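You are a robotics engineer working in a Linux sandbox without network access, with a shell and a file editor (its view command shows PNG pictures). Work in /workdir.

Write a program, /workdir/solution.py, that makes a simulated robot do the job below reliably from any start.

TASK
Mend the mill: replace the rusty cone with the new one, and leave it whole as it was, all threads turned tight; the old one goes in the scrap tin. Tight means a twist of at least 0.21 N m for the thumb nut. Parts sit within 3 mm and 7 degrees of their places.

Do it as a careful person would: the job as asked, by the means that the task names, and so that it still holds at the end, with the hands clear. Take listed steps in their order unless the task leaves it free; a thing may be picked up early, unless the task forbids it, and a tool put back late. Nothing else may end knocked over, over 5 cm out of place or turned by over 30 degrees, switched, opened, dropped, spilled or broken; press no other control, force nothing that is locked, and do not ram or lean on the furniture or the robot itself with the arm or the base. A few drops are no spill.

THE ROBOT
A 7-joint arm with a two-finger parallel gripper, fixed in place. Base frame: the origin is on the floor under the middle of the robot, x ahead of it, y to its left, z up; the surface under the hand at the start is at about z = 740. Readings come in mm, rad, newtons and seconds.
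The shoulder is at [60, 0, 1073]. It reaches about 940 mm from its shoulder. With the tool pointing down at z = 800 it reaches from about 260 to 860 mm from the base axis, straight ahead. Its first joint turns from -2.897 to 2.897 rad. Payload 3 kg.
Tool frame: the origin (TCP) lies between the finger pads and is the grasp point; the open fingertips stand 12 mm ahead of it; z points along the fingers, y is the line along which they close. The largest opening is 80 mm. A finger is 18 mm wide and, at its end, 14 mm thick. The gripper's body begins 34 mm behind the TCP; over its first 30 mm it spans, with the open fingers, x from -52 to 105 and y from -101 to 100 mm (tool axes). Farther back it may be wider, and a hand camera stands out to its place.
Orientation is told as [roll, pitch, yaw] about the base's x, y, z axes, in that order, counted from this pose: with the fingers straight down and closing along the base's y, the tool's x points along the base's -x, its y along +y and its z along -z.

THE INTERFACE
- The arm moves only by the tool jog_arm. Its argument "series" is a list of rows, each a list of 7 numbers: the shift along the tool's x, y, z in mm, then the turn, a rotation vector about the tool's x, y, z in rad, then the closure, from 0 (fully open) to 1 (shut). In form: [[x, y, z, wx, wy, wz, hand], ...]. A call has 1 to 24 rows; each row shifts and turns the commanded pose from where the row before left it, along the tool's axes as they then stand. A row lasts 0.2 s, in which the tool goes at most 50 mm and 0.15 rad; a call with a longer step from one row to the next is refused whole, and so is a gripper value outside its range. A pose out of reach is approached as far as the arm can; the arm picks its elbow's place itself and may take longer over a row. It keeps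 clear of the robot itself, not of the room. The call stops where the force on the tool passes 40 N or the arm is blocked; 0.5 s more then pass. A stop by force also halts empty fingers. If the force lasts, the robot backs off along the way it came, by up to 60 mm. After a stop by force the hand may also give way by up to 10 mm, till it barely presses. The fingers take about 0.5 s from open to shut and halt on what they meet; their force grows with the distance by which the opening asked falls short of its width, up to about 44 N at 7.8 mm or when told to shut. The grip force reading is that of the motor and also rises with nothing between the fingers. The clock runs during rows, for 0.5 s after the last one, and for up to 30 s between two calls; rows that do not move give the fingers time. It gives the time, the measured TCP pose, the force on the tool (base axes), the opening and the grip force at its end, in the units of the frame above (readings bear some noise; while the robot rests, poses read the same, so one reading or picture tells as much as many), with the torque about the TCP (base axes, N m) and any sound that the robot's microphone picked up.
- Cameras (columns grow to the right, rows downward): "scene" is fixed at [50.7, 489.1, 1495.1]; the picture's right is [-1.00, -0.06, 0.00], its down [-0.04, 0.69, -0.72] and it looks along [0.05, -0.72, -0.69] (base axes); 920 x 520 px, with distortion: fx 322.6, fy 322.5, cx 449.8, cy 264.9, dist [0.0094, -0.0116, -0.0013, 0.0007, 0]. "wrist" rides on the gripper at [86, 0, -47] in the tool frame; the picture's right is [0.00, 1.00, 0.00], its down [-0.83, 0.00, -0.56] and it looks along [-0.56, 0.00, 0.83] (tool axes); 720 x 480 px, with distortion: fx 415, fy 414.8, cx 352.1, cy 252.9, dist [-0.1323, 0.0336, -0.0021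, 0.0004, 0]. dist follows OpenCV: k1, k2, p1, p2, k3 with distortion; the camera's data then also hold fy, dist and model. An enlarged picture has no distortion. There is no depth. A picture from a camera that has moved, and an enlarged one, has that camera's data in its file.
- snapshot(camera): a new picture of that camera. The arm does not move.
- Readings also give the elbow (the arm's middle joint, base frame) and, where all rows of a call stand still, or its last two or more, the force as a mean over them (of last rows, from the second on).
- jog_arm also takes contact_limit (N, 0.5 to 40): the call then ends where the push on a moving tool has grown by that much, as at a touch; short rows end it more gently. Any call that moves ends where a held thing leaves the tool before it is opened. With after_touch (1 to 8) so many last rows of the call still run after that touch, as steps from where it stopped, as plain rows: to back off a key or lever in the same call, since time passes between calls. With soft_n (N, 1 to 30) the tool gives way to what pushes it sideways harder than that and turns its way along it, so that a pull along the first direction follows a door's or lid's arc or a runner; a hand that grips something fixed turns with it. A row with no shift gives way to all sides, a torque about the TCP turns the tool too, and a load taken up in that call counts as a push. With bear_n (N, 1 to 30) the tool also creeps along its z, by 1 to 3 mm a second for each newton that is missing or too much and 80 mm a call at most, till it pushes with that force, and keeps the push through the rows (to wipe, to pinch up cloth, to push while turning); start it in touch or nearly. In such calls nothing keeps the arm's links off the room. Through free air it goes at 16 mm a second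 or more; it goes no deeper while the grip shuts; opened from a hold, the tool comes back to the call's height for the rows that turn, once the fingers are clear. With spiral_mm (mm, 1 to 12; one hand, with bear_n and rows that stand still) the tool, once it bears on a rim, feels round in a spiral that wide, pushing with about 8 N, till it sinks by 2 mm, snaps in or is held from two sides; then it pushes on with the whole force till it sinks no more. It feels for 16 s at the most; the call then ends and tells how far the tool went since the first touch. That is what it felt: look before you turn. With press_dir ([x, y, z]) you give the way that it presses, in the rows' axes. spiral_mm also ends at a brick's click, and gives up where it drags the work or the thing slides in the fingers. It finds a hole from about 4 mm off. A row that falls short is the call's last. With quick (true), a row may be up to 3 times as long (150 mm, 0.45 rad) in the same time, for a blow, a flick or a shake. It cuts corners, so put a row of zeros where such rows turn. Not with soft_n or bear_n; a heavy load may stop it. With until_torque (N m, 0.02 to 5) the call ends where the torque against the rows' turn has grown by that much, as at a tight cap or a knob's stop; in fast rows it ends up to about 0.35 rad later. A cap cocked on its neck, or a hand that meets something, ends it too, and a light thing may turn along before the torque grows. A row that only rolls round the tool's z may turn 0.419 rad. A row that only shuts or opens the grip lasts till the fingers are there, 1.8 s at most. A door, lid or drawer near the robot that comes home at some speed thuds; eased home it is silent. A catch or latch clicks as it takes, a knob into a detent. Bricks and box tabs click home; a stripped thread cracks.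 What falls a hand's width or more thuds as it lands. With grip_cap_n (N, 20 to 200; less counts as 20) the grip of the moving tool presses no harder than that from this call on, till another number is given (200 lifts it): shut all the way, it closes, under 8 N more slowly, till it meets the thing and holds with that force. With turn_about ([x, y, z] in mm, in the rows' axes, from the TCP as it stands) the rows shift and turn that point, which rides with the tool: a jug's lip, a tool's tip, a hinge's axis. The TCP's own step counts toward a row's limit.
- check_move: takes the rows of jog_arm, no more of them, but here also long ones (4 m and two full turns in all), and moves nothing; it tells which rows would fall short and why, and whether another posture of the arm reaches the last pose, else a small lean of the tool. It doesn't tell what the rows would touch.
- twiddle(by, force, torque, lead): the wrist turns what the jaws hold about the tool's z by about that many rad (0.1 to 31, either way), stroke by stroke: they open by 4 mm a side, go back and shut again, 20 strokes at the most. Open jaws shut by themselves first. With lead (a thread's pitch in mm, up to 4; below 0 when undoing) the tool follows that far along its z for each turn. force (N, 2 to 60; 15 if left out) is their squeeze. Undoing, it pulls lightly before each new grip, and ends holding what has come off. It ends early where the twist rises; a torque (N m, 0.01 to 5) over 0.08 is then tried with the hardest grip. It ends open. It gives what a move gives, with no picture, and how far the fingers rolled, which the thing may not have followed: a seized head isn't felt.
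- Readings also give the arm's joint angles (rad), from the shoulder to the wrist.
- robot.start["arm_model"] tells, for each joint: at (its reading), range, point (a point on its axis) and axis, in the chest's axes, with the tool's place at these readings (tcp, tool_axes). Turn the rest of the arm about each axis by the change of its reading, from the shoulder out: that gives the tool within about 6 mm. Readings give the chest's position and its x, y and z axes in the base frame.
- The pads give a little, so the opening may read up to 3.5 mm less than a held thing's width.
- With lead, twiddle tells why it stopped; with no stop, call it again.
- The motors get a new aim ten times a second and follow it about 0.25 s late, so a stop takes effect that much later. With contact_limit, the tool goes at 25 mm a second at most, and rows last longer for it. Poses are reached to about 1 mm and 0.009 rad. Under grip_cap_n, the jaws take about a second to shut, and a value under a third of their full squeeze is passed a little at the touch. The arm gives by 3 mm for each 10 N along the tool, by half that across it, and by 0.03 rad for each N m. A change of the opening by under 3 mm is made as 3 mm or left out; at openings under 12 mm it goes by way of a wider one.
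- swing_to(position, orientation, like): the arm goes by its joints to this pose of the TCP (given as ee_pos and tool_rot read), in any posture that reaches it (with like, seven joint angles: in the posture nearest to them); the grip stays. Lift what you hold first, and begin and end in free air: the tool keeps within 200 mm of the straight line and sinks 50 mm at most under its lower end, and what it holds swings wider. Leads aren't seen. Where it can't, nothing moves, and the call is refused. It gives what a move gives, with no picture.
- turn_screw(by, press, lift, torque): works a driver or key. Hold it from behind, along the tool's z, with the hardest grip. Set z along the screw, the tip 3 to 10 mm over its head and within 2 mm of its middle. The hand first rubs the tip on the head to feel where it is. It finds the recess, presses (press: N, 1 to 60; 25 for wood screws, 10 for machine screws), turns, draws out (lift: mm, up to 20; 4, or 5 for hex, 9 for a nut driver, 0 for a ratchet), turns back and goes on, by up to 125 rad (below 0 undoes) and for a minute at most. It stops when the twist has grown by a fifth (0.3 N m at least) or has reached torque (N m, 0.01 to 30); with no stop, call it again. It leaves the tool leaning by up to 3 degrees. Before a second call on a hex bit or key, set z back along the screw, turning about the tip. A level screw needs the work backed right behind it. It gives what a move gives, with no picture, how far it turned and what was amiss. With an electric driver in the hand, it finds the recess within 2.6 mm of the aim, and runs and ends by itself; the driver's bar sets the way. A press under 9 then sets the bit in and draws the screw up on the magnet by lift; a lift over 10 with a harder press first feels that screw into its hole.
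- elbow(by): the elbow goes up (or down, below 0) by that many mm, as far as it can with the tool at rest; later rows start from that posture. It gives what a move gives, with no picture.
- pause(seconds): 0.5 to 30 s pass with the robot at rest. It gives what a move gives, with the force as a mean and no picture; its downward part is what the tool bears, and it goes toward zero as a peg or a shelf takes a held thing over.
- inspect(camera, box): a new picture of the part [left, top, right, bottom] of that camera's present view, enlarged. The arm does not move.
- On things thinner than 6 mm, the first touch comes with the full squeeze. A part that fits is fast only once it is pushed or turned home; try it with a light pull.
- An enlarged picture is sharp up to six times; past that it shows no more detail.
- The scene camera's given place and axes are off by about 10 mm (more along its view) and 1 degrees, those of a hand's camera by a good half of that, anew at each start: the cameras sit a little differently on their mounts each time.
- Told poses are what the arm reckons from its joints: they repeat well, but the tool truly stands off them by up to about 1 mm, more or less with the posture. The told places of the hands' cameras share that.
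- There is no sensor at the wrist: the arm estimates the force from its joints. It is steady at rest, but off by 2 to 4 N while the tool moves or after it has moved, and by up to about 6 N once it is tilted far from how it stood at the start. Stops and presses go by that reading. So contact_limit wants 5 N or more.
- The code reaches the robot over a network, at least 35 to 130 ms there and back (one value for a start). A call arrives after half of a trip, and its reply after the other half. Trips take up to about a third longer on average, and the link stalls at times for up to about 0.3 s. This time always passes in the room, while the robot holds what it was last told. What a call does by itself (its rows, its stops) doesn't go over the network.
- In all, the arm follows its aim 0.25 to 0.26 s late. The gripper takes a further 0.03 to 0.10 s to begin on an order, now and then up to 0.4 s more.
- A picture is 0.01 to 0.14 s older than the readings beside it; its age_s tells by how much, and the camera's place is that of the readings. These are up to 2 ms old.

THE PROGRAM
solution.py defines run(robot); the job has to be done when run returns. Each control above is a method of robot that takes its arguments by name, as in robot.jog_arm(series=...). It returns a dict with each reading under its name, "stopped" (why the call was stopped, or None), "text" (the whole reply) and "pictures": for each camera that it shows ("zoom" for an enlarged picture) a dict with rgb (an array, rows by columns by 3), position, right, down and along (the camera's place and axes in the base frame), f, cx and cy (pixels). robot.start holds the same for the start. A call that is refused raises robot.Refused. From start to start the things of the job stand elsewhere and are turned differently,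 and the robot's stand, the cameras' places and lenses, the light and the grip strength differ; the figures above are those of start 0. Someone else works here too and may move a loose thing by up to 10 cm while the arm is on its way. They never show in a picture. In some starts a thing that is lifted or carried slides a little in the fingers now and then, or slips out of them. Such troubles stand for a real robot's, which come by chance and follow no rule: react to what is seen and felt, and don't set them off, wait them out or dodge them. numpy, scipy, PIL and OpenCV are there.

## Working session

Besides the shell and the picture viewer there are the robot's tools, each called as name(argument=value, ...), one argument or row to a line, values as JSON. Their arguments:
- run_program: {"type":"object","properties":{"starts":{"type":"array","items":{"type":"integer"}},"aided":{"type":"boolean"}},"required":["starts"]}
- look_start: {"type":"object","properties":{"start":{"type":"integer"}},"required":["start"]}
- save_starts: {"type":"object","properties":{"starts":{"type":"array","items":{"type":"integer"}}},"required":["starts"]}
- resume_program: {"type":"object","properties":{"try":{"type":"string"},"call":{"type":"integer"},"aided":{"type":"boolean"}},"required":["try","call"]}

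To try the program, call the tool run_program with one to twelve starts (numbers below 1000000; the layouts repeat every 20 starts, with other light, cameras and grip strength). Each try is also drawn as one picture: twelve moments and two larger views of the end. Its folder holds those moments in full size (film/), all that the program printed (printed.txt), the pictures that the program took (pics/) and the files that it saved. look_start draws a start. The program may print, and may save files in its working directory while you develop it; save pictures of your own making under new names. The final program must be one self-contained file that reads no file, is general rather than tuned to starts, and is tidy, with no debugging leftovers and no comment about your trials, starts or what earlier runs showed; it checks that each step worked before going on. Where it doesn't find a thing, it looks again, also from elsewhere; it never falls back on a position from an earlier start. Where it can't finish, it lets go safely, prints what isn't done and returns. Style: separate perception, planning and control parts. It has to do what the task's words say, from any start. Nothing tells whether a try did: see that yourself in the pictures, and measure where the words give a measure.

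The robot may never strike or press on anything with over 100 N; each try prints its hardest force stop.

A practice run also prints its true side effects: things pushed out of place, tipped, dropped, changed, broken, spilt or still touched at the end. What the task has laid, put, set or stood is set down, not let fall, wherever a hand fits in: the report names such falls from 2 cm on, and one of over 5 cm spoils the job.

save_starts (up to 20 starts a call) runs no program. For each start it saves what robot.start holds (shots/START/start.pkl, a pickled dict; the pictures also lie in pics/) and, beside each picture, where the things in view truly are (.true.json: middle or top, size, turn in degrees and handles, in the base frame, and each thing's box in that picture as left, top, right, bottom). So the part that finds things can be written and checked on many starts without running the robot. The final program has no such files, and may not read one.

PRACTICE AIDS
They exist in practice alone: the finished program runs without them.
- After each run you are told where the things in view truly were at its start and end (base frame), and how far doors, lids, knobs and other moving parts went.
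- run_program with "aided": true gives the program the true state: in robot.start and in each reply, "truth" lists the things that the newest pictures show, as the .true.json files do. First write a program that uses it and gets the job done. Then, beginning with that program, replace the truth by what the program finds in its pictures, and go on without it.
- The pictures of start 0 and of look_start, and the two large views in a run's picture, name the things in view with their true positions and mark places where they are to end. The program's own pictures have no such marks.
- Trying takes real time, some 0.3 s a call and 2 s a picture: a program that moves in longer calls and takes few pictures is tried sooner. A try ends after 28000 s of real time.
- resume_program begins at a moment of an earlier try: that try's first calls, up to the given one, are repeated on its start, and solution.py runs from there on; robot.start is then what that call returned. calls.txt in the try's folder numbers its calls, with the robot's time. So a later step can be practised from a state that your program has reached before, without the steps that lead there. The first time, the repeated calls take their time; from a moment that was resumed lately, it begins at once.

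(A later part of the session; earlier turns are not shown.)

```bash
cd /workdir; cat src/3_plan.py
```

```text
# ======================================================================================
# Planning
# ======================================================================================
# A stance of the hand is (x, y, z, yaw, lean, roll): the middle of its pads and how it is turned.

SHOULDER = np.array([60.0, 0.0, 1073.0])
UPPER_ARM, FOREARM, FOREARM_KINK, WRIST_OFFSET, WRIST_BACK = 326.6, 392.8, 0.21, 88.0, 207.0
BULGES = (-15.0, 80.0)         # the forearm ends in two balls, which lie this far to the side of the wrist
MID_TWIST = 0.785              # yaw against the arm's heading in the middle of the last joint's range
CAMERA = np.array([86.0, 0.0, -47.0])
SIGHTS = np.array([[-0.49, 0.0, 0.872], [-0.43, -0.48, 0.765], [-0.43, 0.48, 0.765]])
POINTING_DOWN = frame(turn=(0, np.pi, 0))
TURNS = span(-np.pi, np.pi, np.pi / 12)[1:]
LEANS = np.radians([-30, -20, -10, -4, 0, 4, 8, 15, 30, 42, 50, 58])
DEEPEST = SHAFT_TOP - 99       # with the pads any lower, the camera's strut lands on the shaft ...
DODGE = 0.1                    # ... unless the hand rolls this far aside
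SHORT_DROP = 14.0              # the farthest that a part may have to sink when the fingers open
CRANK_LEAD = 0.015             # the nut's last turn drags the crank back by about this much
BALL = Lathe(((32, -54), (60, -20), (60, 20))).surface(12)


def tool_pose(stance):
    x, y, z, yaw, lean, roll = stance
    return (standing(x, y, z, yaw) @ frame(turn=(roll, 0, 0)) @ frame(turn=(0, lean + np.pi, 0))
            @ frame((0, 0, -PAD_AHEAD)))


def wound(yaw, position):
    """The same yaw, counted as the wrist has to wind to it."""
    middle = heading(position[:3] - SHOULDER) + MID_TWIST
    return middle + wrap(yaw - middle)


def stance_of(tool):
    pads = apply(tool, (0, 0, PAD_AHEAD))
    yaw, roll, lean = Rotation.from_matrix((tool @ POINTING_DOWN)[:3, :3]).as_euler("ZXY")
    return np.array([*pads, wound(yaw, pads), lean, roll])


def stance_at(pads, yaw, lean, roll=0.0):
    return np.array([*pads, wound(yaw, pads), lean, roll])


def raised(stance, by):
    return stance + [0, 0, by, 0, 0, 0]


def between(start, goal, step, turn):
    """Evenly spaced stances after the start, up to the goal."""
    count = max(1, np.linalg.norm((goal - start)[:3]) / step, np.linalg.norm((goal - start)[3:]) / turn)
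    return np.linspace(start, goal, int(np.ceil(count)) + 1)[1:]


def turning(start, goal):
    return 0.3 * np.linalg.norm((goal - start)[3:])


def posture(stance):
    """The hand's root, the wrist, the elbow and the forearm's axis when the elbow is up."""
    tool = tool_pose(stance)
    along = tool[:3, 2]
    root = tool[:3, 3] - WRIST_BACK * along
    axis = flat(heading(root - SHOULDER))
    for _ in range(4):
        offset = axis - (axis @ along) * along
        wrist = root - WRIST_OFFSET * offset / np.linalg.norm(offset)
        line = wrist - SHOULDER
        out, reach = flat(heading(line)), np.linalg.norm(line)
        cosine = (reach ** 2 + FOREARM ** 2 - UPPER_ARM ** 2) / (2 * reach * FOREARM)
        pitch = np.arcsin(line[2] / reach) - np.arccos(min(cosine, 1))
        axis = out * np.cos(pitch - FOREARM_KINK) + UP * np.sin(pitch - FOREARM_KINK)
    return root, wrist, wrist - FOREARM * (out * np.cos(pitch) + UP * np.sin(pitch)), axis


def stretch(stance):
    """How far the arm is toward each of its limits: 0 is at ease, 1 is at the limit."""
    root, wrist, _, axis = posture(stance)
    x, y, z = tool_pose(stance)[:3, :3].T
    reach, bend = np.linalg.norm(wrist - SHOULDER), np.arccos(axis @ z)
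    twist = abs(wrap(np.arctan2((wrist - root) @ y, (wrist - root) @ x) - MID_TWIST))
    yaw = stance[3] - heading(stance[:3] - SHOULDER)
    ranges = ((reach, 630, 712), (reach, 360, 270), (bend, 0.7, 0.15), (twist, 2.3, 2.8),
              (yaw, -1.9, -2.3), (yaw, 2.9, 3.5))
    return np.maximum([(value - easy) / (limit - easy) for value, easy, limit in ranges], 0)


def strain(stance, allowed=1.0):
    """A cost that grows as the arm nears its limits, and is infinite past them."""
    shares = stretch(stance)
    return np.inf if np.any(shares > allowed) else 2 * np.sum(shares ** 2)


def hand_points(opening):
    return np.vstack([skin(HAND, 8), finger(-1, round(opening)), finger(1, round(opening))])


def arm_points(stance, points):
    """Points of the arm's end in the room; `points` are those that ride with the tool."""
    root, wrist, elbow, axis = posture(stance)
    tool = tool_pose(stance)
    side = np.cross(axis, tool[:3, 2])
    ends = wrist + np.outer(BULGES, side / np.linalg.norm(side))
    centres = (root, *np.linspace(ends, (elbow, elbow), 7)[:4].reshape(-1, 3))
    return np.vstack([apply(tool, points), *(BALL + centre for centre in centres)])


def lowest(pose, points):
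    return apply(pose, points)[:, 2].min()


def cheapest(options, extra):
    """The (cost, option) of least cost, to which extra(option) is added as seldom as will do."""
    best = np.inf, None
    for cost, option in sorted(options, key=lambda entry: entry[0]):
        if cost >= best[0]:
            break
        cost += extra(option)
        if cost < best[0]:
            best = cost, option
    return best


@dataclass
class Load:
    """A part in the fingers."""
    part: Part
    grip: np.ndarray           # its pose in the tool's frame
    width: float
    for_mill: bool             # whether it is held so that it can be seated

    @property
    def body(self):
        return apply(self.grip, self.part.bulk)

    def depth(self, tool):
        """The heights of the part's and of the hand's lowest point, the latter less a little clearance."""
        return lowest(tool, self.body), lowest(tool, hand_points(self.width)) - 1

    def settings(self):
        """Ways to set the part down, as (cost, lean, where the pads are from the spot at yaw 0).

        The cost counts how far the part is from upright and how far it has yet to sink."""
        righting = wrap(np.arctan2(self.grip[0, 2], -self.grip[2, 2]))
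        for lean in (*LEANS, np.clip(righting, LEANS[0], LEANS[-1])):
            tool = tool_pose((0, 0, 0, 0, lean, 0))
            pose = tool @ self.grip
            foot, hand = self.depth(tool)
            gap = max(0.0, foot - hand)
            if gap < SHORT_DROP:
                tilt = np.arccos(np.clip(pose[2, 2], -1, 1))
                yield 3 * tilt + gap / 12, lean, np.array([*-self.part.middle(pose)[:2], gap - foot])


class Room:
    """The free space over the table: for some margins, a map of the heights to stay over."""
    MARGINS = ((15, 12, 0), (8, 5, 1), (3, 0, 3))      # beside, above, and the cost of having no more

    def __init__(self, scene, without=()):
        self.cell = scene.cell
        heights = np.maximum(scene.clutter(), scene.tops(set(scene.poses) - set(without)))
        self.floors = [scene.table + cv2.dilate(heights + above * (heights > 0), disc(beside))
                       for beside, above, _ in self.MARGINS]

    def shortfall(self, points):
        """How far these points have to rise to be well clear."""
        return max(0.0, (self.floors[0][self.cell(points)] - points[:, 2]).max())

    def cramp(self, points):
        cells = self.cell(points)
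        for floor, (_, _, cost) in zip(self.floors, self.MARGINS):
            if np.all(floor[cells] <= points[:, 2] + 0.5):
                return cost
        return np.inf


class Planner:
    """Chooses stances and paths. Those that the arm has failed at are shunned from then on."""

    def __init__(self, scene):
        self.scene = scene
        self.failed = []

    def supposing(self, part, pose):
        """A planner for the scene as it would be with a part at this pose."""
        planner = copy(self)
        planner.scene = copy(self.scene)
        planner.scene.poses = {**self.scene.poses, part: pose}
        return planner

    def cost(self, stance, points, room):
        cost = max(strain(stance), strain(raised(stance, 40)))
        if cost < np.inf:
            cost += room.cramp(arm_points(stance, points))
        return cost + sum(4 for other in self.failed
                          if np.linalg.norm((stance - other) * [1, 1, 0.2, 150, 150, 0]) < 60)

    def hover(self, stance, points, least=25.0):
        """The stance over this one from which the hand is free to travel."""
        return raised(stance, max(least, Room(self.scene).shortfall(arm_points(stance, points))))

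    def route(self, start, goal, points, level):
        """The corners of a clear path, or None. With `level` the hand keeps to its lean on the way."""
        room = Room(self.scene)
        middle = (start + goal)[:3] / 2
        allowed = np.maximum(stretch(start) + 0.1, 1.05)
        options = [(0.0, [])]
        for back in (0, 100, 200):
            spot = middle - back * flat(heading(middle - SHOULDER))
            easy = heading(spot - SHOULDER) + MID_TWIST + np.array([-2.3, 2.3])
            for lean in (1,) if level else (1, 0):
                vias = [np.array([*spot, np.clip(end[3], *easy), lean * end[4], 0]) for end in (start, goal)]
                options.append((1 + back / 100, vias))

        def lifted(vias):
            corners = [start, *vias, goal]
            path = np.vstack([between(a, b, 10, 0.06) for a, b in zip(corners, corners[1:])])
            needs = [(stance[2], room.shortfall(arm_points(stance, points))) for stance in path]
            height = max((z + need for z, need in needs if need > 0.5), default=0)
            return [raised(corner, max(0, height - corner[2])) for corner in corners] + [goal]

        def worst_strain(vias):
            corners = lifted(vias)
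            path = np.vstack([between(a, b, 40, 0.15) for a, b in zip(corners, corners[1:])])
            return 0.5 * max(strain(stance, allowed) for stance in path)

        _, vias = cheapest(options, worst_strain)
        return None if vias is None else lifted(vias)

    def vantage(self, target, distance, current, points, wish=None):
        """A stance from which the camera has a free view of a point, turned about as wished."""
        room = Room(self.scene)
        wish = current if wish is None else wish
        rays = (points - CAMERA) / np.linalg.norm(points - CAMERA, axis=1, keepdims=True)
        past_load = SIGHTS[np.argmin(np.maximum((rays @ SIGHTS.T).max(0), 0.995))]
        sight = CAMERA + span(0, distance - 90, 10)[:, None] * past_load
        options = []
        for turn, lean, farther in grid(TURNS, sorted({0.0, LEAN / 2, LEAN, wish[4]}), (0, 30, 70, 130)):
            tool = tool_pose((0, 0, 0, wish[3] + turn, lean, 0))
            stance = stance_at(target - apply(tool, CAMERA + (distance + farther) * past_load), wish[3] + turn, lean)
            options.append((3 * turning(wish, stance) + farther / 100, stance))
        return cheapest(options, lambda stance: self.cost(stance, np.vstack([points, sight]), room))[1]

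    # ---- taking a part

    def pinches(self, part, pose, for_mill):
        """Where the pads can close on a part that lies at a pose, as (cost, point, yaw, width)."""
        axis, upright = heading(pose[:, 2]), abs(pose[2, 2]) > 0.97
        for rank, (x, z, width) in enumerate([part.hold] if for_mill else part.handles):
            if not upright:
                yaws = [(0, axis), (0, axis + np.pi)]
            elif part is CRANK and x == 0:
                yaws = [(turn / 2 + abs(skew), heading(pose[:, 0]) + turn + skew)
                        for turn in (0, np.pi) for skew in (-0.2, -0.1, 0, 0.1, 0.2)]
            else:
                yaws = [(0, heading(pose[:, 0]) + turn) for turn in TURNS]
            yield from ((rank / 2 + cost, apply(pose, (x, 0, z)), yaw, width) for cost, yaw in yaws)
        if abs(pose[2, 2]) < 0.2 and part.period == 0:
            across, _, length = np.ptp(part.bulk, axis=0)
            for turn in (-QUARTER, QUARTER):
                yield 3, part.middle(pose) + (across / 2 - 10) * UP, axis + turn, length

    def taking(self, part, for_mill, current):
        """The cost and best (stance, opening, load) for taking a part; for_mill asks for the seating grip."""
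        scene, pose = self.scene, self.scene.poses[part]
        on_shaft = scene.is_on_shaft(pose)
        seating_grip = for_mill or on_shaft
        room = Room(scene, [part, MILL, *scene.parts(SEATED, ON_SHAFT)] if on_shaft else [part])
        level = scene.levels(part.middle(pose)[None])[0]
        own_top = None if seating_grip else scene.table + scene.tops([part])
        options = []
        for cost, pads, yaw, width in self.pinches(part, pose, seating_grip):
            roll = DODGE if on_shaft and pads[2] < scene.table + DEEPEST else 0.0
            for lean in (part.lean,) if seating_grip else LEANS:
                rise = max(0.0, level + 1.5 - lowest(tool_pose((*pads, 0, lean, 0)), finger(1, 0)))
                stance = stance_at(pads + rise * UP, yaw, lean, roll)
                load = Load(part, np.linalg.inv(tool_pose(stance)) @ pose, width, seating_grip)
                options += [(cost + rise / 5 + (18 - spare) / 9 + turning(current, stance),
                             (stance, min(width + spare, 79), load)) for spare in (18, 9)]

        def extra(option):
            stance, opening, load = option
            cost = self.cost(stance, hand_points(opening), room)
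            if cost == np.inf or on_shaft:
                return cost
            if for_mill:
                seating = stance_of(scene.seat(part) @ np.linalg.inv(load.grip))
                return cost + min(strain(seating), np.inf if part is CRANK else 1.5)
            hand = apply(tool_pose(stance), hand_points(opening))
            if np.any(hand[:, 2] < own_top[scene.cell(hand)]):
                return np.inf
            return cost + min((setting[0] for setting in load.settings()), default=np.inf)

        return cheapest(options, extra)

    def dragging(self, part, current):
        """The stances between which the shut fingers can drag a part by its top into the open, or None."""
        scene, pose = self.scene, self.scene.poses[part]
        room, points = Room(scene, [part]), hand_points(0)
        body, middle = scene.body(part), scene.middle(part)
        crest = body[np.argmin(np.linalg.norm(body - middle - 60 * UP, axis=1))]
        starts = [stance_at(crest - apply(tool_pose((0, 0, 0, yaw, lean, 0)), (0, 0, 12)) + 9 * np.sin(lean) * UP,
                            yaw, lean) for yaw, lean in grid(TURNS, (0, LEAN / 2, LEAN))]
        starts = [(self.cost(start, points, room) + start[4] + turning(current, start), start) for start in starts]
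        options = []
        for way, turn in grid((25, 50, 80), TURNS[::3]):
            shift = way * flat(turn)
            if (np.ptp(scene.levels(np.array([middle, middle + shift + 12 * flat(turn)]))) == 0
                    and all(room.cramp(body + share * shift + 5 * UP) < np.inf for share in (0.6, 1))):
                step = np.pad(shift, (0, 3))
                cost, start = cheapest(starts, lambda stance: self.cost(stance + step, points, room))
                if start is not None:
                    options.append((cost + way / 50, (start, start + step)))
        return cheapest(options, lambda ends: self.supposing(part, frame((ends[1] - ends[0])[:3]) @ pose)
                        .taking(part, False, current)[0])[1]

    # ---- putting a part down

    def free_spots(self, part):
        """Spots on the table that have room for a part, with their costs."""
        scene = self.scene
        mill = scene.poses[MILL][:2, 3]
        spots = around(mill, 520, 20)
        free = (scene.clutter() == 0) & (scene.tops(scene.poses) == 0)
        gaps = CELL * cv2.distanceTransform(free.astype(np.uint8), cv2.DIST_L2, 5)[scene.cell(spots)]
        gaps -= np.ptp(part.bulk[:, 0]) / 2
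        costs = np.hypot(*(spots - mill).T) / 150 + np.maximum(60 - gaps, 0) / 15
        costs += np.maximum(np.hypot(*(spots - SHOULDER[:2]).T) - np.hypot(*(mill - SHOULDER[:2])), 0) / 40
        for thing, berth in ((MILL, 160), (TIN, 130), (NEW_CONE, 135)):
            if thing in scene.poses:
                costs += np.maximum(berth - np.hypot(*(spots - scene.middle(thing)[:2]).T), 0) / 10
        return [(cost, np.array([*spot, scene.table])) for cost, spot in zip(costs[gaps > 15], spots[gaps > 15])]

    def putting(self, load, place, current, regrip=False):
        """The best stance for setting a held part down on the table or in the tin, or None.

        With `regrip`, the grip that seats the part has to be possible there afterwards."""
        scene, part = self.scene, load.part
        room = Room(scene)
        points = np.vstack([hand_points(min(load.width + (4 if place == IN_TIN else 14), 79)), load.body])
        ways = sorted(load.settings(), key=lambda setting: setting[0])
        if place == IN_TIN:
            spots = [(np.hypot(x, y) / 20 + short / 4, apply(scene.poses[TIN], (x, y, TIN_FLOOR + short)))
                     for x, y, short in grid(span(-21, 21, 11), span(-21, 21, 11), (0, SHORT_DROP))]
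        else:
            spots, ways = self.free_spots(part), ways[:1]
        options = []
        for (tilt_cost, lean, offset), turn in ((way, turn) for way in ways for turn in TURNS):
            yaw = current[3] + turn
            shift = apply(standing(0, 0, 0, yaw), offset)
            for cost, spot in spots:
                stance = stance_at(spot + shift, yaw, lean)
                options.append((cost + tilt_cost + 0.3 * abs(stance[3] - current[3]), stance))

        def extra(stance):
            cost = self.cost(stance, points, room)
            pose = tool_pose(stance) @ load.grip
            if cost < np.inf and regrip and is_upright(pose):
                cost += max(0.0, self.supposing(part, pose).taking(part, True, stance)[0] - 1.5)
            return cost

        return cheapest(options, extra)[1]

    def seating(self, load, current):
        """The best stance in which a held part would be on its seat, or None."""
        scene, part = self.scene, load.part
        room = Room(scene, [MILL, *scene.parts(SEATED, ON_SHAFT)])
        options = []
        for turn in (0,) if part is CRANK else TURNS:
            stance = stance_of(scene.seat(part) @ frame(turn=(0, 0, turn)) @ np.linalg.inv(load.grip))
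            options.append((turning(current, stance) + (turn != 0), stance))
        return cheapest(options, lambda stance: self.cost(stance, hand_points(load.width + 18), room))[1]

    def straightening(self, current):
        """The best stance in which the closing jaws bring the crank's knob to its place, or None."""
        scene = self.scene
        room = Room(scene, [MILL, *scene.parts(SEATED, ON_SHAFT)])
        crank = scene.seat(CRANK) @ frame(turn=(0, 0, CRANK_LEAD))
        stances = [stance_at(apply(crank, (64, 0, 27)), heading(crank[:, 0]) + turn, 0) for turn in (0, np.pi)]
        return cheapest([(turning(current, stance), stance) for stance in stances],
                        lambda stance: self.cost(stance, hand_points(64), room))[1]


def next_step(scene):
    """The part to move next and the place for it, or None when the mill is mended."""
    mounted = [part for part in (OLD_CONE, *MENDED) if part in scene.parts(SEATED, ON_SHAFT)]
    if OLD_CONE in mounted[:-1]:
        return mounted[-1], ON_TABLE
    if OLD_CONE not in scene.parts(IN_TIN):
        return OLD_CONE, IN_TIN
    for index, part in enumerate(MENDED):
        if part not in scene.parts(SEATED):
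            return (mounted[-1], ON_TABLE) if set(mounted) & set(MENDED[index + 1:]) else (part, SEATED)
    return None
```

```bash
cd /workdir; cat src/4_job.py | sed -n 1,345p
```

```text
# ======================================================================================
# Control
# ======================================================================================

TABLE = 740.0
PITCH, THREAD = 1.25, 7.5      # the pitch and the length of the nut's thread
SNUG, TIGHT = 0.08, 0.35       # the twists to which the nut is turned, in N m; 0.21 is asked
SQUEEZE = 30.0
LOOKOUT = np.array([430, 150, TABLE + 360, 0, 0, 0])


class Mishap(Exception):
    """A step went wrong in a way that another try may mend."""


class NoWay(Mishap):
    """A move can't be made, and wasn't begun."""


class DeadEnd(Exception):
    """The job can't be finished."""


class Arm:
    """Moves in terms of stances. `aim` is the commanded stance, `stance` the measured one."""

    def __init__(self, robot):
        self.robot = robot
        self.aim = stance_at(robot.start["ee_pos"], 0, 0)
        self.note(robot.start)
        self.aim = self.stance
        self.closure = float(np.clip(1 - self.width / 80, 0, 1))

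    def note(self, reply):
        turn = Rotation.from_euler("xyz", reply["tool_rot"]).as_rotvec()
        self.tool = frame(reply["ee_pos"], turn) @ POINTING_DOWN
        self.joints, self.elbow = reply["joint angles"], reply["elbow"]
        self.stance = stance_of(self.tool)
        winding = self.aim[3] if abs(self.stance[4]) > 0.1 else heading(self.stance[:3] - SHOULDER) - self.joints[6]
        self.stance[3] = winding + wrap(self.stance[3] - winding)
        self.width, self.squeeze = reply["width"], reply["gripper_force"]
        self.stopped = reply["stopped"] or ""
        if self.stopped:
            self.aim = self.stance
        return reply

    def rows(self, stances):
        poses = [tool_pose(stance) for stance in (self.aim, *stances)]
        steps = [np.linalg.inv(a) @ b for a, b in zip(poses, poses[1:])]
        return [[*map(float, step[:3, 3]), *map(float, Rotation.from_matrix(step[:3, :3]).as_rotvec()), self.closure]
                for step in steps]

    def can_follow(self, corners):
        stances = np.vstack([between(a, b, 150, 0.5) for a, b in zip([self.aim, *corners], corners)])
        return "would fall short" not in self.robot.check_move(series=self.rows(stances)[:24])

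    def move(self, goal, step=30.0, **options):
        """Go straight toward a stance; returns why the arm was stopped on the way, if it was."""
        rows = self.rows([*between(self.aim, goal, step, 0.13), goal])
        self.aim = goal
        for first in range(0, len(rows), 24):
            self.note(self.robot.jog_arm(series=rows[first:first + 24], **options))
            if self.stopped:
                break
        return self.stopped

    def go(self, goal, step=30.0, **options):
        """Get to a stance, making up for what the arm falls short by."""
        for _ in range(2):
            if self.move(goal, step, **options):
                raise Mishap(f"the arm was {self.stopped}")
            error = self.stance - goal
            if np.linalg.norm(error[:3]) < 3 and np.abs(error[3:]).max() < 0.03:
                return
            self.aim = self.stance
        raise Mishap("the arm fell short of its aim")

    def ease(self, goal, limit=9.0):
        """Get to a stance slowly, stopping at any touch; the second leg makes up for the first one's lag."""
        way = np.linalg.norm((goal - self.aim)[:3])
        if way > 14:
            self.go(goal + (self.aim - goal) * 7 / way, 5.0, contact_limit=limit)
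        self.aim = self.stance
        self.go(goal, 3.0, contact_limit=limit)

    def feel(self, goal, limit=6.0):
        """Creep toward a stance; True if something was touched on the way."""
        return bool(self.move(goal, 1.3, contact_limit=limit))

    def lift_elbow(self):
        """Keep the elbow over the arm, where it is clear of the furniture."""
        sag = posture(self.stance)[2][2] - self.elbow[2]
        if sag > 25:
            self.note(self.robot.elbow(by=float(sag)))

    def unwind(self):
        """Take up the plain posture, with the upper arm not rolled, at the same pose of the tool."""
        plain = [heading(self.stance - [*SHOULDER, 0, 0, 0]), -0.5, 0.0, self.joints[3], 0.0, *self.joints[5:]]
        turn = Rotation.from_matrix((self.tool @ POINTING_DOWN)[:3, :3]).as_euler("xyz")
        self.note(self.robot.swing_to(position=self.tool[:3, 3].tolist(), orientation=turn.tolist(), like=plain))
        self.aim = self.stance

    def hand(self, opening, cap=200.0):
        self.closure = float(np.clip(1 - opening / 80, 0, 1))
        self.note(self.robot.jog_arm(series=[[0, 0, 0, 0, 0, 0, self.closure]] * 2, grip_cap_n=cap))

    def holds(self, width):
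        return self.closure == 1 and self.squeeze > 5 and -5 < self.width - width < 3

    def twiddle(self, turn, torque, force=20.0):
        """Turn what lies between the jaws along the nut's thread; returns how far the fingers rolled."""
        lead = float(np.copysign(PITCH, turn))
        reply = self.note(self.robot.twiddle(by=turn, lead=lead, force=force, torque=torque))
        self.aim = self.stance
        self.closure = 1.0 if self.squeeze > 5 else float(np.clip(1 - self.width / 80, 0, 1))
        return abs(reply["fingers rolled"])

    def bear_down(self, stances, **options):
        """Pass through some stances while pressing lightly down."""
        down = [float(v) for v in -self.tool[2, :3]]
        self.note(self.robot.jog_arm(series=self.rows(stances), bear_n=8, press_dir=down, **options))
        self.aim = self.stance

    def wait(self, seconds):
        self.note(self.robot.pause(seconds=seconds))

    def picture(self):
        return self.robot.snapshot(camera="wrist")["pictures"]["wrist"]


class Job:
    """The steps of the job, each checked by sight or by feel."""

    def __init__(self, robot):
        self.arm = Arm(robot)
        self.mount = np.eye(4)
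        self.scene = self.planner = None
        self.references = []       # the survey's stances and pictures
        self.home = set(STACK)     # parts that are known to be on their seats
        self.load = None           # what the hand holds
        self.tight = True          # whether the nut is tight

    # ---- looking and getting about

    def points(self):
        """Points on the hand and on what it holds, in the tool's frame."""
        hand = hand_points(self.arm.width)
        return np.vstack([hand, self.load.body]) if self.load else hand

    def picture(self, margin=6):
        fingers = [apply(self.arm.tool, finger(side, round(self.arm.width))) for side in (-1, 1)]
        return View(self.arm.picture(), self.mount).without(*fingers, margin=margin)

    def look(self):
        """A picture of the table, which is also added to the map."""
        view = self.picture()
        if self.load:
            self.check_hold()
            view = view.without(apply(self.arm.tool, self.load.body), margin=14)
        self.scene.add_to_map(view)
        return view

    def check_hold(self):
        if not self.arm.holds(self.load.width):
            raise Mishap(f"the {self.load.part.name} has left the fingers")

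    @contextmanager
    def attempt(self, stance):
        """Have the planner shun a stance if what is tried there goes wrong."""
        try:
            yield
        except Mishap:
            self.planner.failed.append(stance)
            raise

    def travel(self, goal):
        corners = self.planner.route(self.arm.aim, goal, self.points(), level=self.load is not None)
        with self.attempt(goal):
            if corners is None or not self.arm.can_follow(corners):
                raise NoWay("the arm has no way there")
            for corner in corners:
                if np.abs((corner - self.arm.aim) * [1, 1, 1, 100, 100, 100]).max() > 1:
                    self.arm.go(corner)
                    self.arm.lift_elbow()

    def reach(self, stance, opening):
        """Bring the hand, opened so far, down to a stance from above."""
        self.arm.hand(opening)
        self.travel(self.planner.hover(stance, self.points()))
        with self.attempt(stance):
            self.arm.ease(stance)

    def face(self, target, distance, wish=None):
        """Bring the camera to where it has a free view of a point."""
        stance = self.planner.vantage(target, distance, self.arm.aim, self.points(), wish)
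        if stance is None:
            raise NoWay("there is no place to look from")
        self.travel(stance)

    def withdraw(self):
        """Rise straight up till the hand and what it holds are free."""
        self.arm.go(self.planner.hover(self.arm.aim, self.points()), 5.0, contact_limit=14.0)

    def survey(self):
        """Find the mill, calibrate the camera on it, and map the table with the tin and the new cone."""
        for aside in (0, -250, 230, -480):
            self.arm.move(raised(self.arm.aim, max(0, TABLE + 330 - self.arm.aim[2])))
            self.arm.move(LOOKOUT + [0, aside, 0, 0, 0, 0])
            first = self.picture(30)
            spots = around(self.arm.aim[:2] + [190, 0], 520, 6)
            found = search(first, mill_with(STACK), np.column_stack([spots, np.full(len(spots), TABLE)]), 6)
            if found and self.study(first, found[0]):
                return
        raise DeadEnd("the mill was not found")

    def study(self, first, mill):
        """Look round a likely mill and at the table in front of it; False if it isn't the mill."""
        self.scene = Scene(mill)
        self.planner = Planner(self.scene)
        self.scene.add_to_map(first)
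        ahead = heading(mill[:3, 3] - SHOULDER)
        middle = mill[:3, 3] + 80 * UP
        stances, views = [self.arm.aim], []
        for target, distance, turn, lean in (
                (mill[:3, 3] + (-220, 170, 0), 450, 0, 0), (mill[:3, 3] + (-220, -170, 0), 450, 0, 0),
                (middle, 350, -1.4, 0), (middle, 300, -1.57, LEAN), (middle, 350, 0, 0),
                (middle, 350, 1.4, 0), (middle, 300, 1.57, LEAN), (middle, 300, 2.5, LEAN)):
            with suppress(Mishap):
                self.face(target, distance, stance_at(target, ahead + turn, lean))
                stances.append(self.arm.aim)
                views.append(self.picture(30))
        close = views[2:]
        if len(close) < 4:
            return False
        mill = calibrate(close, mill)
        if np.median([support(view, mill_with(STACK).solids, mill)[0] for view in close]) < 0.5:
            self.mount[:] = np.eye(4)
            return False
        self.scene = scene = Scene(mill)
        self.planner = Planner(scene)
        for view in (first, *views):
            scene.add_to_map(view)
        scene.clear_map_under(MILL)
        crank = scene.spot_of(CRANK)
        if not (scene.recognise(close, CRANK, crank) or self.examine(CRANK, crank)):
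            raise DeadEnd("the crank was not found")
        scene.crank_turn += scene.crank_error()
        for thing in (TIN, NEW_CONE):
            scene.locate([first, *views], thing)
            if thing not in scene.poses:
                self.find(thing)
            scene.clear_map_under(thing)
        self.references = [(stance, scene.without_parts(view)) for stance, view in zip(stances, [first, *views])]
        return True

    def examine(self, thing, spot):
        """Look at a spot from several sides; True if the thing is there."""
        views = []
        for turn, lean in ((-1.3, LEAN), (-0.7, 0), (1.0, 0), (2.6, 0)):
            with suppress(NoWay):
                wish = stance_at(spot, heading(spot - SHOULDER) + turn, lean)
                self.face(spot, 220 if isinstance(thing, Part) else 320, wish)
                views.append(self.look())
        return len(views) > 1 and self.scene.recognise(views, thing, spot)

    def suspects(self, thing, last):
        """Go about and yield spots where a missing thing may be, beginning near its last place.

        They are where the table has changed since the survey, where another part could hide such a
        change, or else where something looks like the thing."""
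        scene = self.scene

        def distance(reference):
            view = reference[1]
            return np.linalg.norm(view.pixels(np.array([*last[:2], scene.table])) - view.centre)

        for stance, before in sorted(self.references, key=distance):
            with suppress(NoWay):
                self.travel(stance)
                yield from scene.changes(self.look(), before, thing)[:2]
        if isinstance(thing, Part):
            others = [scene.middle(other) for other in scene.parts(ON_TABLE, ON_BOX, IN_TIN)]
            under = np.array([*last[:2], scene.levels(last[None])[0] + 10])
            spots = [under, *others, thing.middle(scene.seat(thing)) * UP + scene.poses[MILL][:3, 3] * [1, 1, 0]]
            yield from sorted(spots, key=lambda spot: np.linalg.norm(spot - under))[:6]
        if thing in (TIN, NEW_CONE):
            spots = scene.poses[MILL][:3, 3] + grid((-250, 50), (-400, -130, 130, 400), (0,))
            for spot in sorted(spots, key=lambda spot: np.linalg.norm(spot - last)):
                with suppress(NoWay):
                    self.face(spot, 380, stance_at(spot, heading(spot - SHOULDER) - 1.4, LEAN))
                    yield from map(thing.middle, scene.sight(self.look(), thing, spot, 230)[:1])

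    def find(self, thing):
        """Look hard for a thing: where it was last seen, and then all over the table."""
        scene = self.scene
        last, tried = self.arm.stance[:3], []
        if thing in scene.poses:
            last = scene.spot_of(thing)
            if self.examine(thing, last) or thing in self.home:
                return
            if isinstance(thing, Part):
                del scene.poses[thing]
        for spot in self.suspects(thing, last):
            if all(np.linalg.norm(spot - other) > 20 for other in tried):
                tried.append(spot)
                if self.examine(thing, spot):
                    return
        raise DeadEnd(f"the {thing.name} was not found")

    def check(self, thing, view):
        """Bring a thing's pose up to date, finding it anew if need be; True if it was as expected."""
        as_expected = self.scene.confirm(view, thing)
        if not as_expected:
            self.find(thing)
        return as_expected

    def inspect(self, part, wish=None):
        """Take a close look at a part, and at the mill if it is on that.

        The height of a part on the shaft shows only from the side; one that is known to be home isn't doubted."""
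        scene = self.scene
        at_mill = scene.is_on_shaft(scene.poses[part])
        trusted = part in self.home and part is not CRANK
        if at_mill and not trusted:
            wish = (self.arm.aim if wish is None else wish) * [1, 1, 1, 1, 0, 0]
        self.face(scene.middle(part), 230 if at_mill else 190, wish)
        view = self.look()
        if at_mill:
            self.check(MILL, view)
        if not trusted:
            self.check(part, view)

    # ---- taking a part

    def plan_taking(self, part, goal):
        """The (stance, opening, load) for taking a part, if possible so that it can go straight to its goal."""
        for for_mill in (True, False) if goal == SEATED and self.scene.stands(part) else (False,):
            _, plan = self.planner.taking(part, for_mill, self.arm.aim)
            if plan is not None:
                return plan
        return None

    def take(self, part, goal, doubt):
        """Take a part after a fresh look, a hard one if there is doubt, unless it is at its goal."""
        scene = self.scene
```

```bash
cd /workdir; cat src/4_job.py | sed -n 346,700p
```

```text
        if part not in scene.poses or (doubt and not scene.is_on_shaft(scene.poses[part])):
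            self.find(part)
        else:
            plan = self.plan_taking(part, goal)
            self.inspect(part, plan and plan[0])
        if scene.is_at(part, goal):
            return
        plan = self.plan_taking(part, goal)
        if plan is None:
            self.drag_out(part)
        else:
            self.grasp(*plan)

    def grasp(self, stance, opening, load):
        """Close on a part and lift it clear."""
        scene, arm, part = self.scene, self.arm, load.part
        self.home.discard(part)
        self.reach(stance, opening)
        off = np.linalg.inv(arm.tool) @ tool_pose(stance)
        load.grip = frame((0, -off[1, 3], 0)) @ off @ load.grip
        with self.attempt(stance):
            if part is NUT and scene.is_on_shaft(scene.poses[part]):
                self.unscrew(stance)
            else:
                arm.hand(0, SQUEEZE)
            if not arm.holds(load.width):
                raise Mishap(f"the fingers missed the {part.name}")
        del scene.poses[part]
        self.load = load
        if stance[5]:
            self.roll_back(stance)
        self.withdraw()

    def roll_back(self, stance):
        """Lift a part that was taken with a rolled hand till the hand has room to stand straight."""
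        clear = np.array([*stance[:2], self.scene.table + DEEPEST + 2, *stance[3:]])
        self.arm.go(clear, 3.0, contact_limit=14.0)
        straight = clear * [1, 1, 1, 1, 1, 0]
        self.arm.go(straight, contact_limit=14.0)
        self.load.grip = np.linalg.inv(tool_pose(stance * [1, 1, 1, 1, 1, 0])) @ tool_pose(stance) @ self.load.grip

    def drag_out(self, part):
        """Drag a part that the fingers can't get round into the open, and see where it has ended."""
        arm = self.arm
        plan = None if self.scene.is_on_shaft(self.scene.poses[part]) else self.planner.dragging(part, arm.aim)
        if plan is None:
            raise Mishap(f"the hand has no room to take the {part.name}")
        start, end = plan
        self.reach(raised(start, 9), 0)
        if arm.feel(raised(start, -9)):
            arm.bear_down([arm.aim] * 3 + list(between(arm.aim, arm.aim + end - start, 5.0, 1.0)))
            self.scene.poses[part] = frame((*(arm.stance - start)[:2], 0)) @ self.scene.poses[part]
        self.withdraw()
        arm.hand(80)
        self.find(part)

    def unscrew(self, stance):
        """Turn the nut off its thread; ends holding it."""
        arm = self.arm
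        top = self.scene.table + NUT.seat + NUT.hold[1] + THREAD + 1
        turned, self.tight = 0.0, False
        for _ in range(6):
            turned += arm.twiddle(-31, 0.6)
            if arm.holds(NUT.hold[2]):
                arm.hand(0, SQUEEZE)
                return
            at_end = turned > 2 * np.pi * THREAD / PITCH or arm.stopped
            arm.hand(NUT.hold[2] + 12)
            centred = np.array([*stance[:2], min(arm.stance[2], top), arm.stance[3], 0, 0])
            arm.ease(centred)
            for _ in range(3 if at_end else 0):
                arm.hand(0, SQUEEZE)
                if not arm.feel(raised(centred, 10), 7.0):
                    return
                arm.hand(NUT.hold[2] + 12)
                arm.ease(centred)
        raise Mishap("the thumb nut does not come off")

    # ---- putting a part down

    def lower(self, stance):
        """Lower the held part till it touches at about this stance; returns how much higher that was."""
        if not self.arm.move(raised(stance, 9), 5.0, contact_limit=8.0):
            self.arm.feel(raised(stance, -6))
        self.check_hold()
        return self.arm.stance[2] - stance[2]

    def release(self, pose):
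        """Let go of the held part, which is to come to rest at this pose."""
        self.scene.poses[self.load.part], self.load = pose, None
        self.open_and_rise()

    def open_and_rise(self):
        self.arm.hand(min(self.arm.width + 14, 80))
        self.withdraw()

    def set_down(self, place, regrip=False):
        """Set the held part down on the table or in the tin, and see where it has come to rest."""
        scene, load, part = self.scene, self.load, self.load.part

        def plan():
            stance = self.planner.putting(load, place, self.arm.aim, regrip)
            if stance is None:
                raise Mishap(f"there is no room to put the {part.name} {place}")
            return stance

        if place == IN_TIN:
            for _ in range(3):
                self.face(scene.middle(TIN), 260, plan())
                if self.check(TIN, self.look()):
                    break
        stance = plan()
        self.travel(self.planner.hover(stance, self.points()))
        stance[2] += scene.levels(stance[None])[0] - min(load.depth(tool_pose(stance)))
        with self.attempt(stance):
            if self.lower(stance) > SHORT_DROP:
                raise Mishap(f"the {part.name} met something on the way down")
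        pose = self.arm.tool @ load.grip
        middle = part.middle(pose)
        if load.for_mill:
            spot = np.array([*middle[:2], scene.levels(middle[None])[0]])
            self.release(part.resting(0.0, heading(pose[:, 0]), spot))
            self.inspect(part)
        else:
            self.release(pose)
            self.find(part)

    def plan_seating(self):
        stance = self.planner.seating(self.load, self.arm.aim)
        if stance is None:
            self.load.for_mill = False
            raise Mishap(f"the {self.load.part.name} can't be seated in this grip")
        return stance

    def seat(self):
        """Put the held part on the shaft and see that it is home."""
        part = self.load.part
        stance = self.start_on_shaft()
        if part is NUT:
            self.screw_on(stance)
        else:
            self.slide_on(stance)
        self.inspect(part)

    def start_on_shaft(self):
        """Get the held part's bore over the shaft's tip; returns the stance in which it would be home."""
        arm, part = self.arm, self.load.part
        for _ in range(3):
            self.face(self.scene.middle(MILL), 270, self.plan_seating())
            if self.check(MILL, self.look()):
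                break
        stance = self.plan_seating()
        meeting = raised(stance, SHAFT_TOP - part.seat - part.entry)
        self.travel(self.planner.hover(stance, self.points()))
        arm.ease(raised(meeting, 9))
        entered = raised(meeting, -4.5 if part is NUT else -7)
        if arm.feel(entered):
            self.work_in(entered)
        return np.array([*arm.aim[:2], *stance[2:]])

    def slide_on(self, stance):
        """Lead the held part down the shaft to its seat and let go of it."""
        scene, arm, part = self.scene, self.arm, self.load.part
        if stance[2] < scene.table + DEEPEST:
            clear = np.array([*stance[:2], scene.table + DEEPEST + 2, *stance[3:]])
            if arm.move(clear, 5.0, contact_limit=8.0):
                self.work_in(clear)
            stance = np.array([*arm.aim[:2], *stance[2:5], DODGE])
            arm.move(np.array([*arm.aim[:5], DODGE]), contact_limit=14.0)
            self.lower(stance)
        elif self.lower(stance) > 7:
            self.work_in(stance)
        if part is WORM or abs(arm.stance[2] - stance[2]) < 3:
            self.home.add(part)    # the worm's foot can't be seen, but the lid seats only if the worm is home
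        self.release(standing(*scene.seat(part)[:3, 3], heading((arm.tool @ self.load.grip)[:, 0])))

    def work_in(self, stance):
        """Work a part that has caught on an edge down to this stance."""
        self.check_hold()
        self.arm.bear_down([self.arm.aim] * 3, spiral_mm=5)
        if self.arm.stance[2] > stance[2] + 3.5:
            self.arm.feel(np.array([*self.arm.aim[:2], stance[2] - 2, *self.arm.aim[3:]]))
        if self.arm.stance[2] > stance[2] + 3.5:
            self.load.for_mill = False
            raise Mishap(f"the {self.load.part.name} does not go down the shaft")

    def screw_on(self, stance):
        """Set the held nut on its thread and run it down till it is snug."""
        self.arm.feel(raised(stance, 1.5))
        self.check_hold()
        self.load, self.scene.poses[NUT] = None, frame(THREAD * UP) @ self.scene.seat(NUT)
        self.turn_nut(SNUG, force=20.0)

    def turn_nut(self, torque, force):
        """Turn the nut, which lies between the jaws, down its thread till the twist has grown to this."""
        arm, seat = self.arm, self.scene.seat(NUT)
        height = seat[2, 3] + NUT.hold[1]
        for _ in range(5):
            arm.hand(NUT.hold[2] + 12)
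            arm.ease(np.array([*seat[:2, 3], np.clip(arm.stance[2], height, height + THREAD - 1), arm.stance[3], 0, 0]))
            arm.twiddle(31, torque, force)
            if arm.width < NUT.hold[2] - 5:
                raise Mishap("the fingers missed the thumb nut")
            if "torque asked" in arm.stopped:
                self.scene.poses[NUT] = seat
                self.open_and_rise()
                return
        raise Mishap("the thumb nut does not get tight")

    def straighten_crank(self):
        """Close the jaws on the crank's knob where it belongs, as the nut drags the crank round."""
        stance = self.planner.straightening(self.arm.aim)
        if stance is None:
            return
        try:
            self.reach(stance, 64)
            self.arm.hand(0, 20.0)
            self.open_and_rise()
        except Mishap as mishap:
            self.recover(mishap)

    def tighten(self):
        """Give the snug nut its full twist."""
        self.inspect(NUT)
        plan = self.plan_taking(NUT, SEATED) if self.scene.is_at(NUT, SEATED) else None
        if plan is None:
            raise Mishap("the thumb nut can't be tightened")
        self.reach(*plan[:2])
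        self.turn_nut(TIGHT, force=60.0)
        self.tight = True

    # ---- the job

    def recover(self, mishap):
        """Get the hand free after a mishap."""
        print(f"Mishap: {mishap}.")
        self.free_hand()

    def free_hand(self):
        """Note whether the load is lost, open empty fingers, and rise."""
        arm, load = self.arm, self.load
        arm.wait(1.5)
        arm.aim = arm.stance
        if load and not arm.holds(load.width):
            if self.scene.is_on_shaft(arm.tool @ load.grip):
                self.scene.poses[load.part] = self.scene.seat(load.part)
            self.load = None
        if not self.load and arm.closure == 1:
            arm.hand(min(arm.width + 14, 80))
        least = np.clip(self.scene.table + 280 - arm.aim[2], 0, 25)
        arm.move(self.planner.hover(arm.aim, self.points(), least), 5.0, contact_limit=14.0)

    def untwist(self):
        """Unwind the arm, high over the table's near side, if its upper arm has rolled round."""
        if abs(self.arm.joints[2]) > 1.6:
            self.travel(LOOKOUT)
            with suppress(self.arm.robot.Refused):
                self.arm.unwind()

    def bring(self, part, goal):
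        """Get a part onto the table, into the tin or onto its seat, by way of the table if need be."""
        doubt = False
        for _ in range(14):
            try:
                if not self.load:
                    self.untwist()
                    self.take(part, goal, doubt)
                doubt = False
                if self.load and goal == SEATED and self.load.for_mill:
                    self.seat()
                elif self.load:
                    self.set_down(IN_TIN if goal == IN_TIN else ON_TABLE, regrip=goal == SEATED)
                if self.scene.is_at(part, goal):
                    return
            except Mishap as mishap:
                doubt = True
                self.recover(mishap)
        raise DeadEnd(f"the {part.name} is not {goal}")

    def finish(self):
        """Straighten the crank, tighten the nut and look the work over; True if nothing is amiss."""
        try:
            if not self.tight:
                self.straighten_crank()
                self.tighten()
            self.inspect(OLD_CONE)
            self.inspect(NUT)
            self.find(CRANK)
        except Mishap as mishap:
            self.recover(mishap)
            return False
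        return next_step(self.scene) is None

    def mend(self):
        for _ in range(4):
            for _ in range(3 * len(STACK)):
                if step := next_step(self.scene):
                    self.bring(*step)
            if next_step(self.scene) is None and self.finish():
                return
        raise DeadEnd("the finished mill does not pass its check")

    def let_go(self):
        """Leave what the hand holds on the table, or else on whatever lies under it."""
        self.free_hand()
        try:
            if self.load:
                self.set_down(ON_TABLE)
        except (Mishap, DeadEnd) as mishap:
            self.recover(mishap)
        if self.load:
            self.arm.move(raised(self.arm.aim, self.scene.table - self.arm.aim[2]), 5.0, contact_limit=8.0)
            self.scene.poses[self.load.part], self.load = self.arm.tool @ self.load.grip, None
            self.free_hand()

    def undone(self):
        if self.scene is None:
            return ["everything"]
        goals = ((OLD_CONE, IN_TIN), *((part, SEATED) for part in MENDED))
        amiss = [f"the {part.name} is not {goal}" for part, goal in goals if part not in self.scene.parts(goal)]
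        return amiss if self.tight else [*amiss, "the thumb nut is not tight"]


def run(robot):
    job = Job(robot)
    try:
        job.survey()
        job.mend()
        print("The mill is mended and the rusty cone is in the scrap tin.")
    except (DeadEnd, Mishap, robot.Refused) as trouble:
        if job.scene:
            job.let_go()
        print(f"Stopped: {trouble}. Not done: {'; '.join(job.undone())}.")
```

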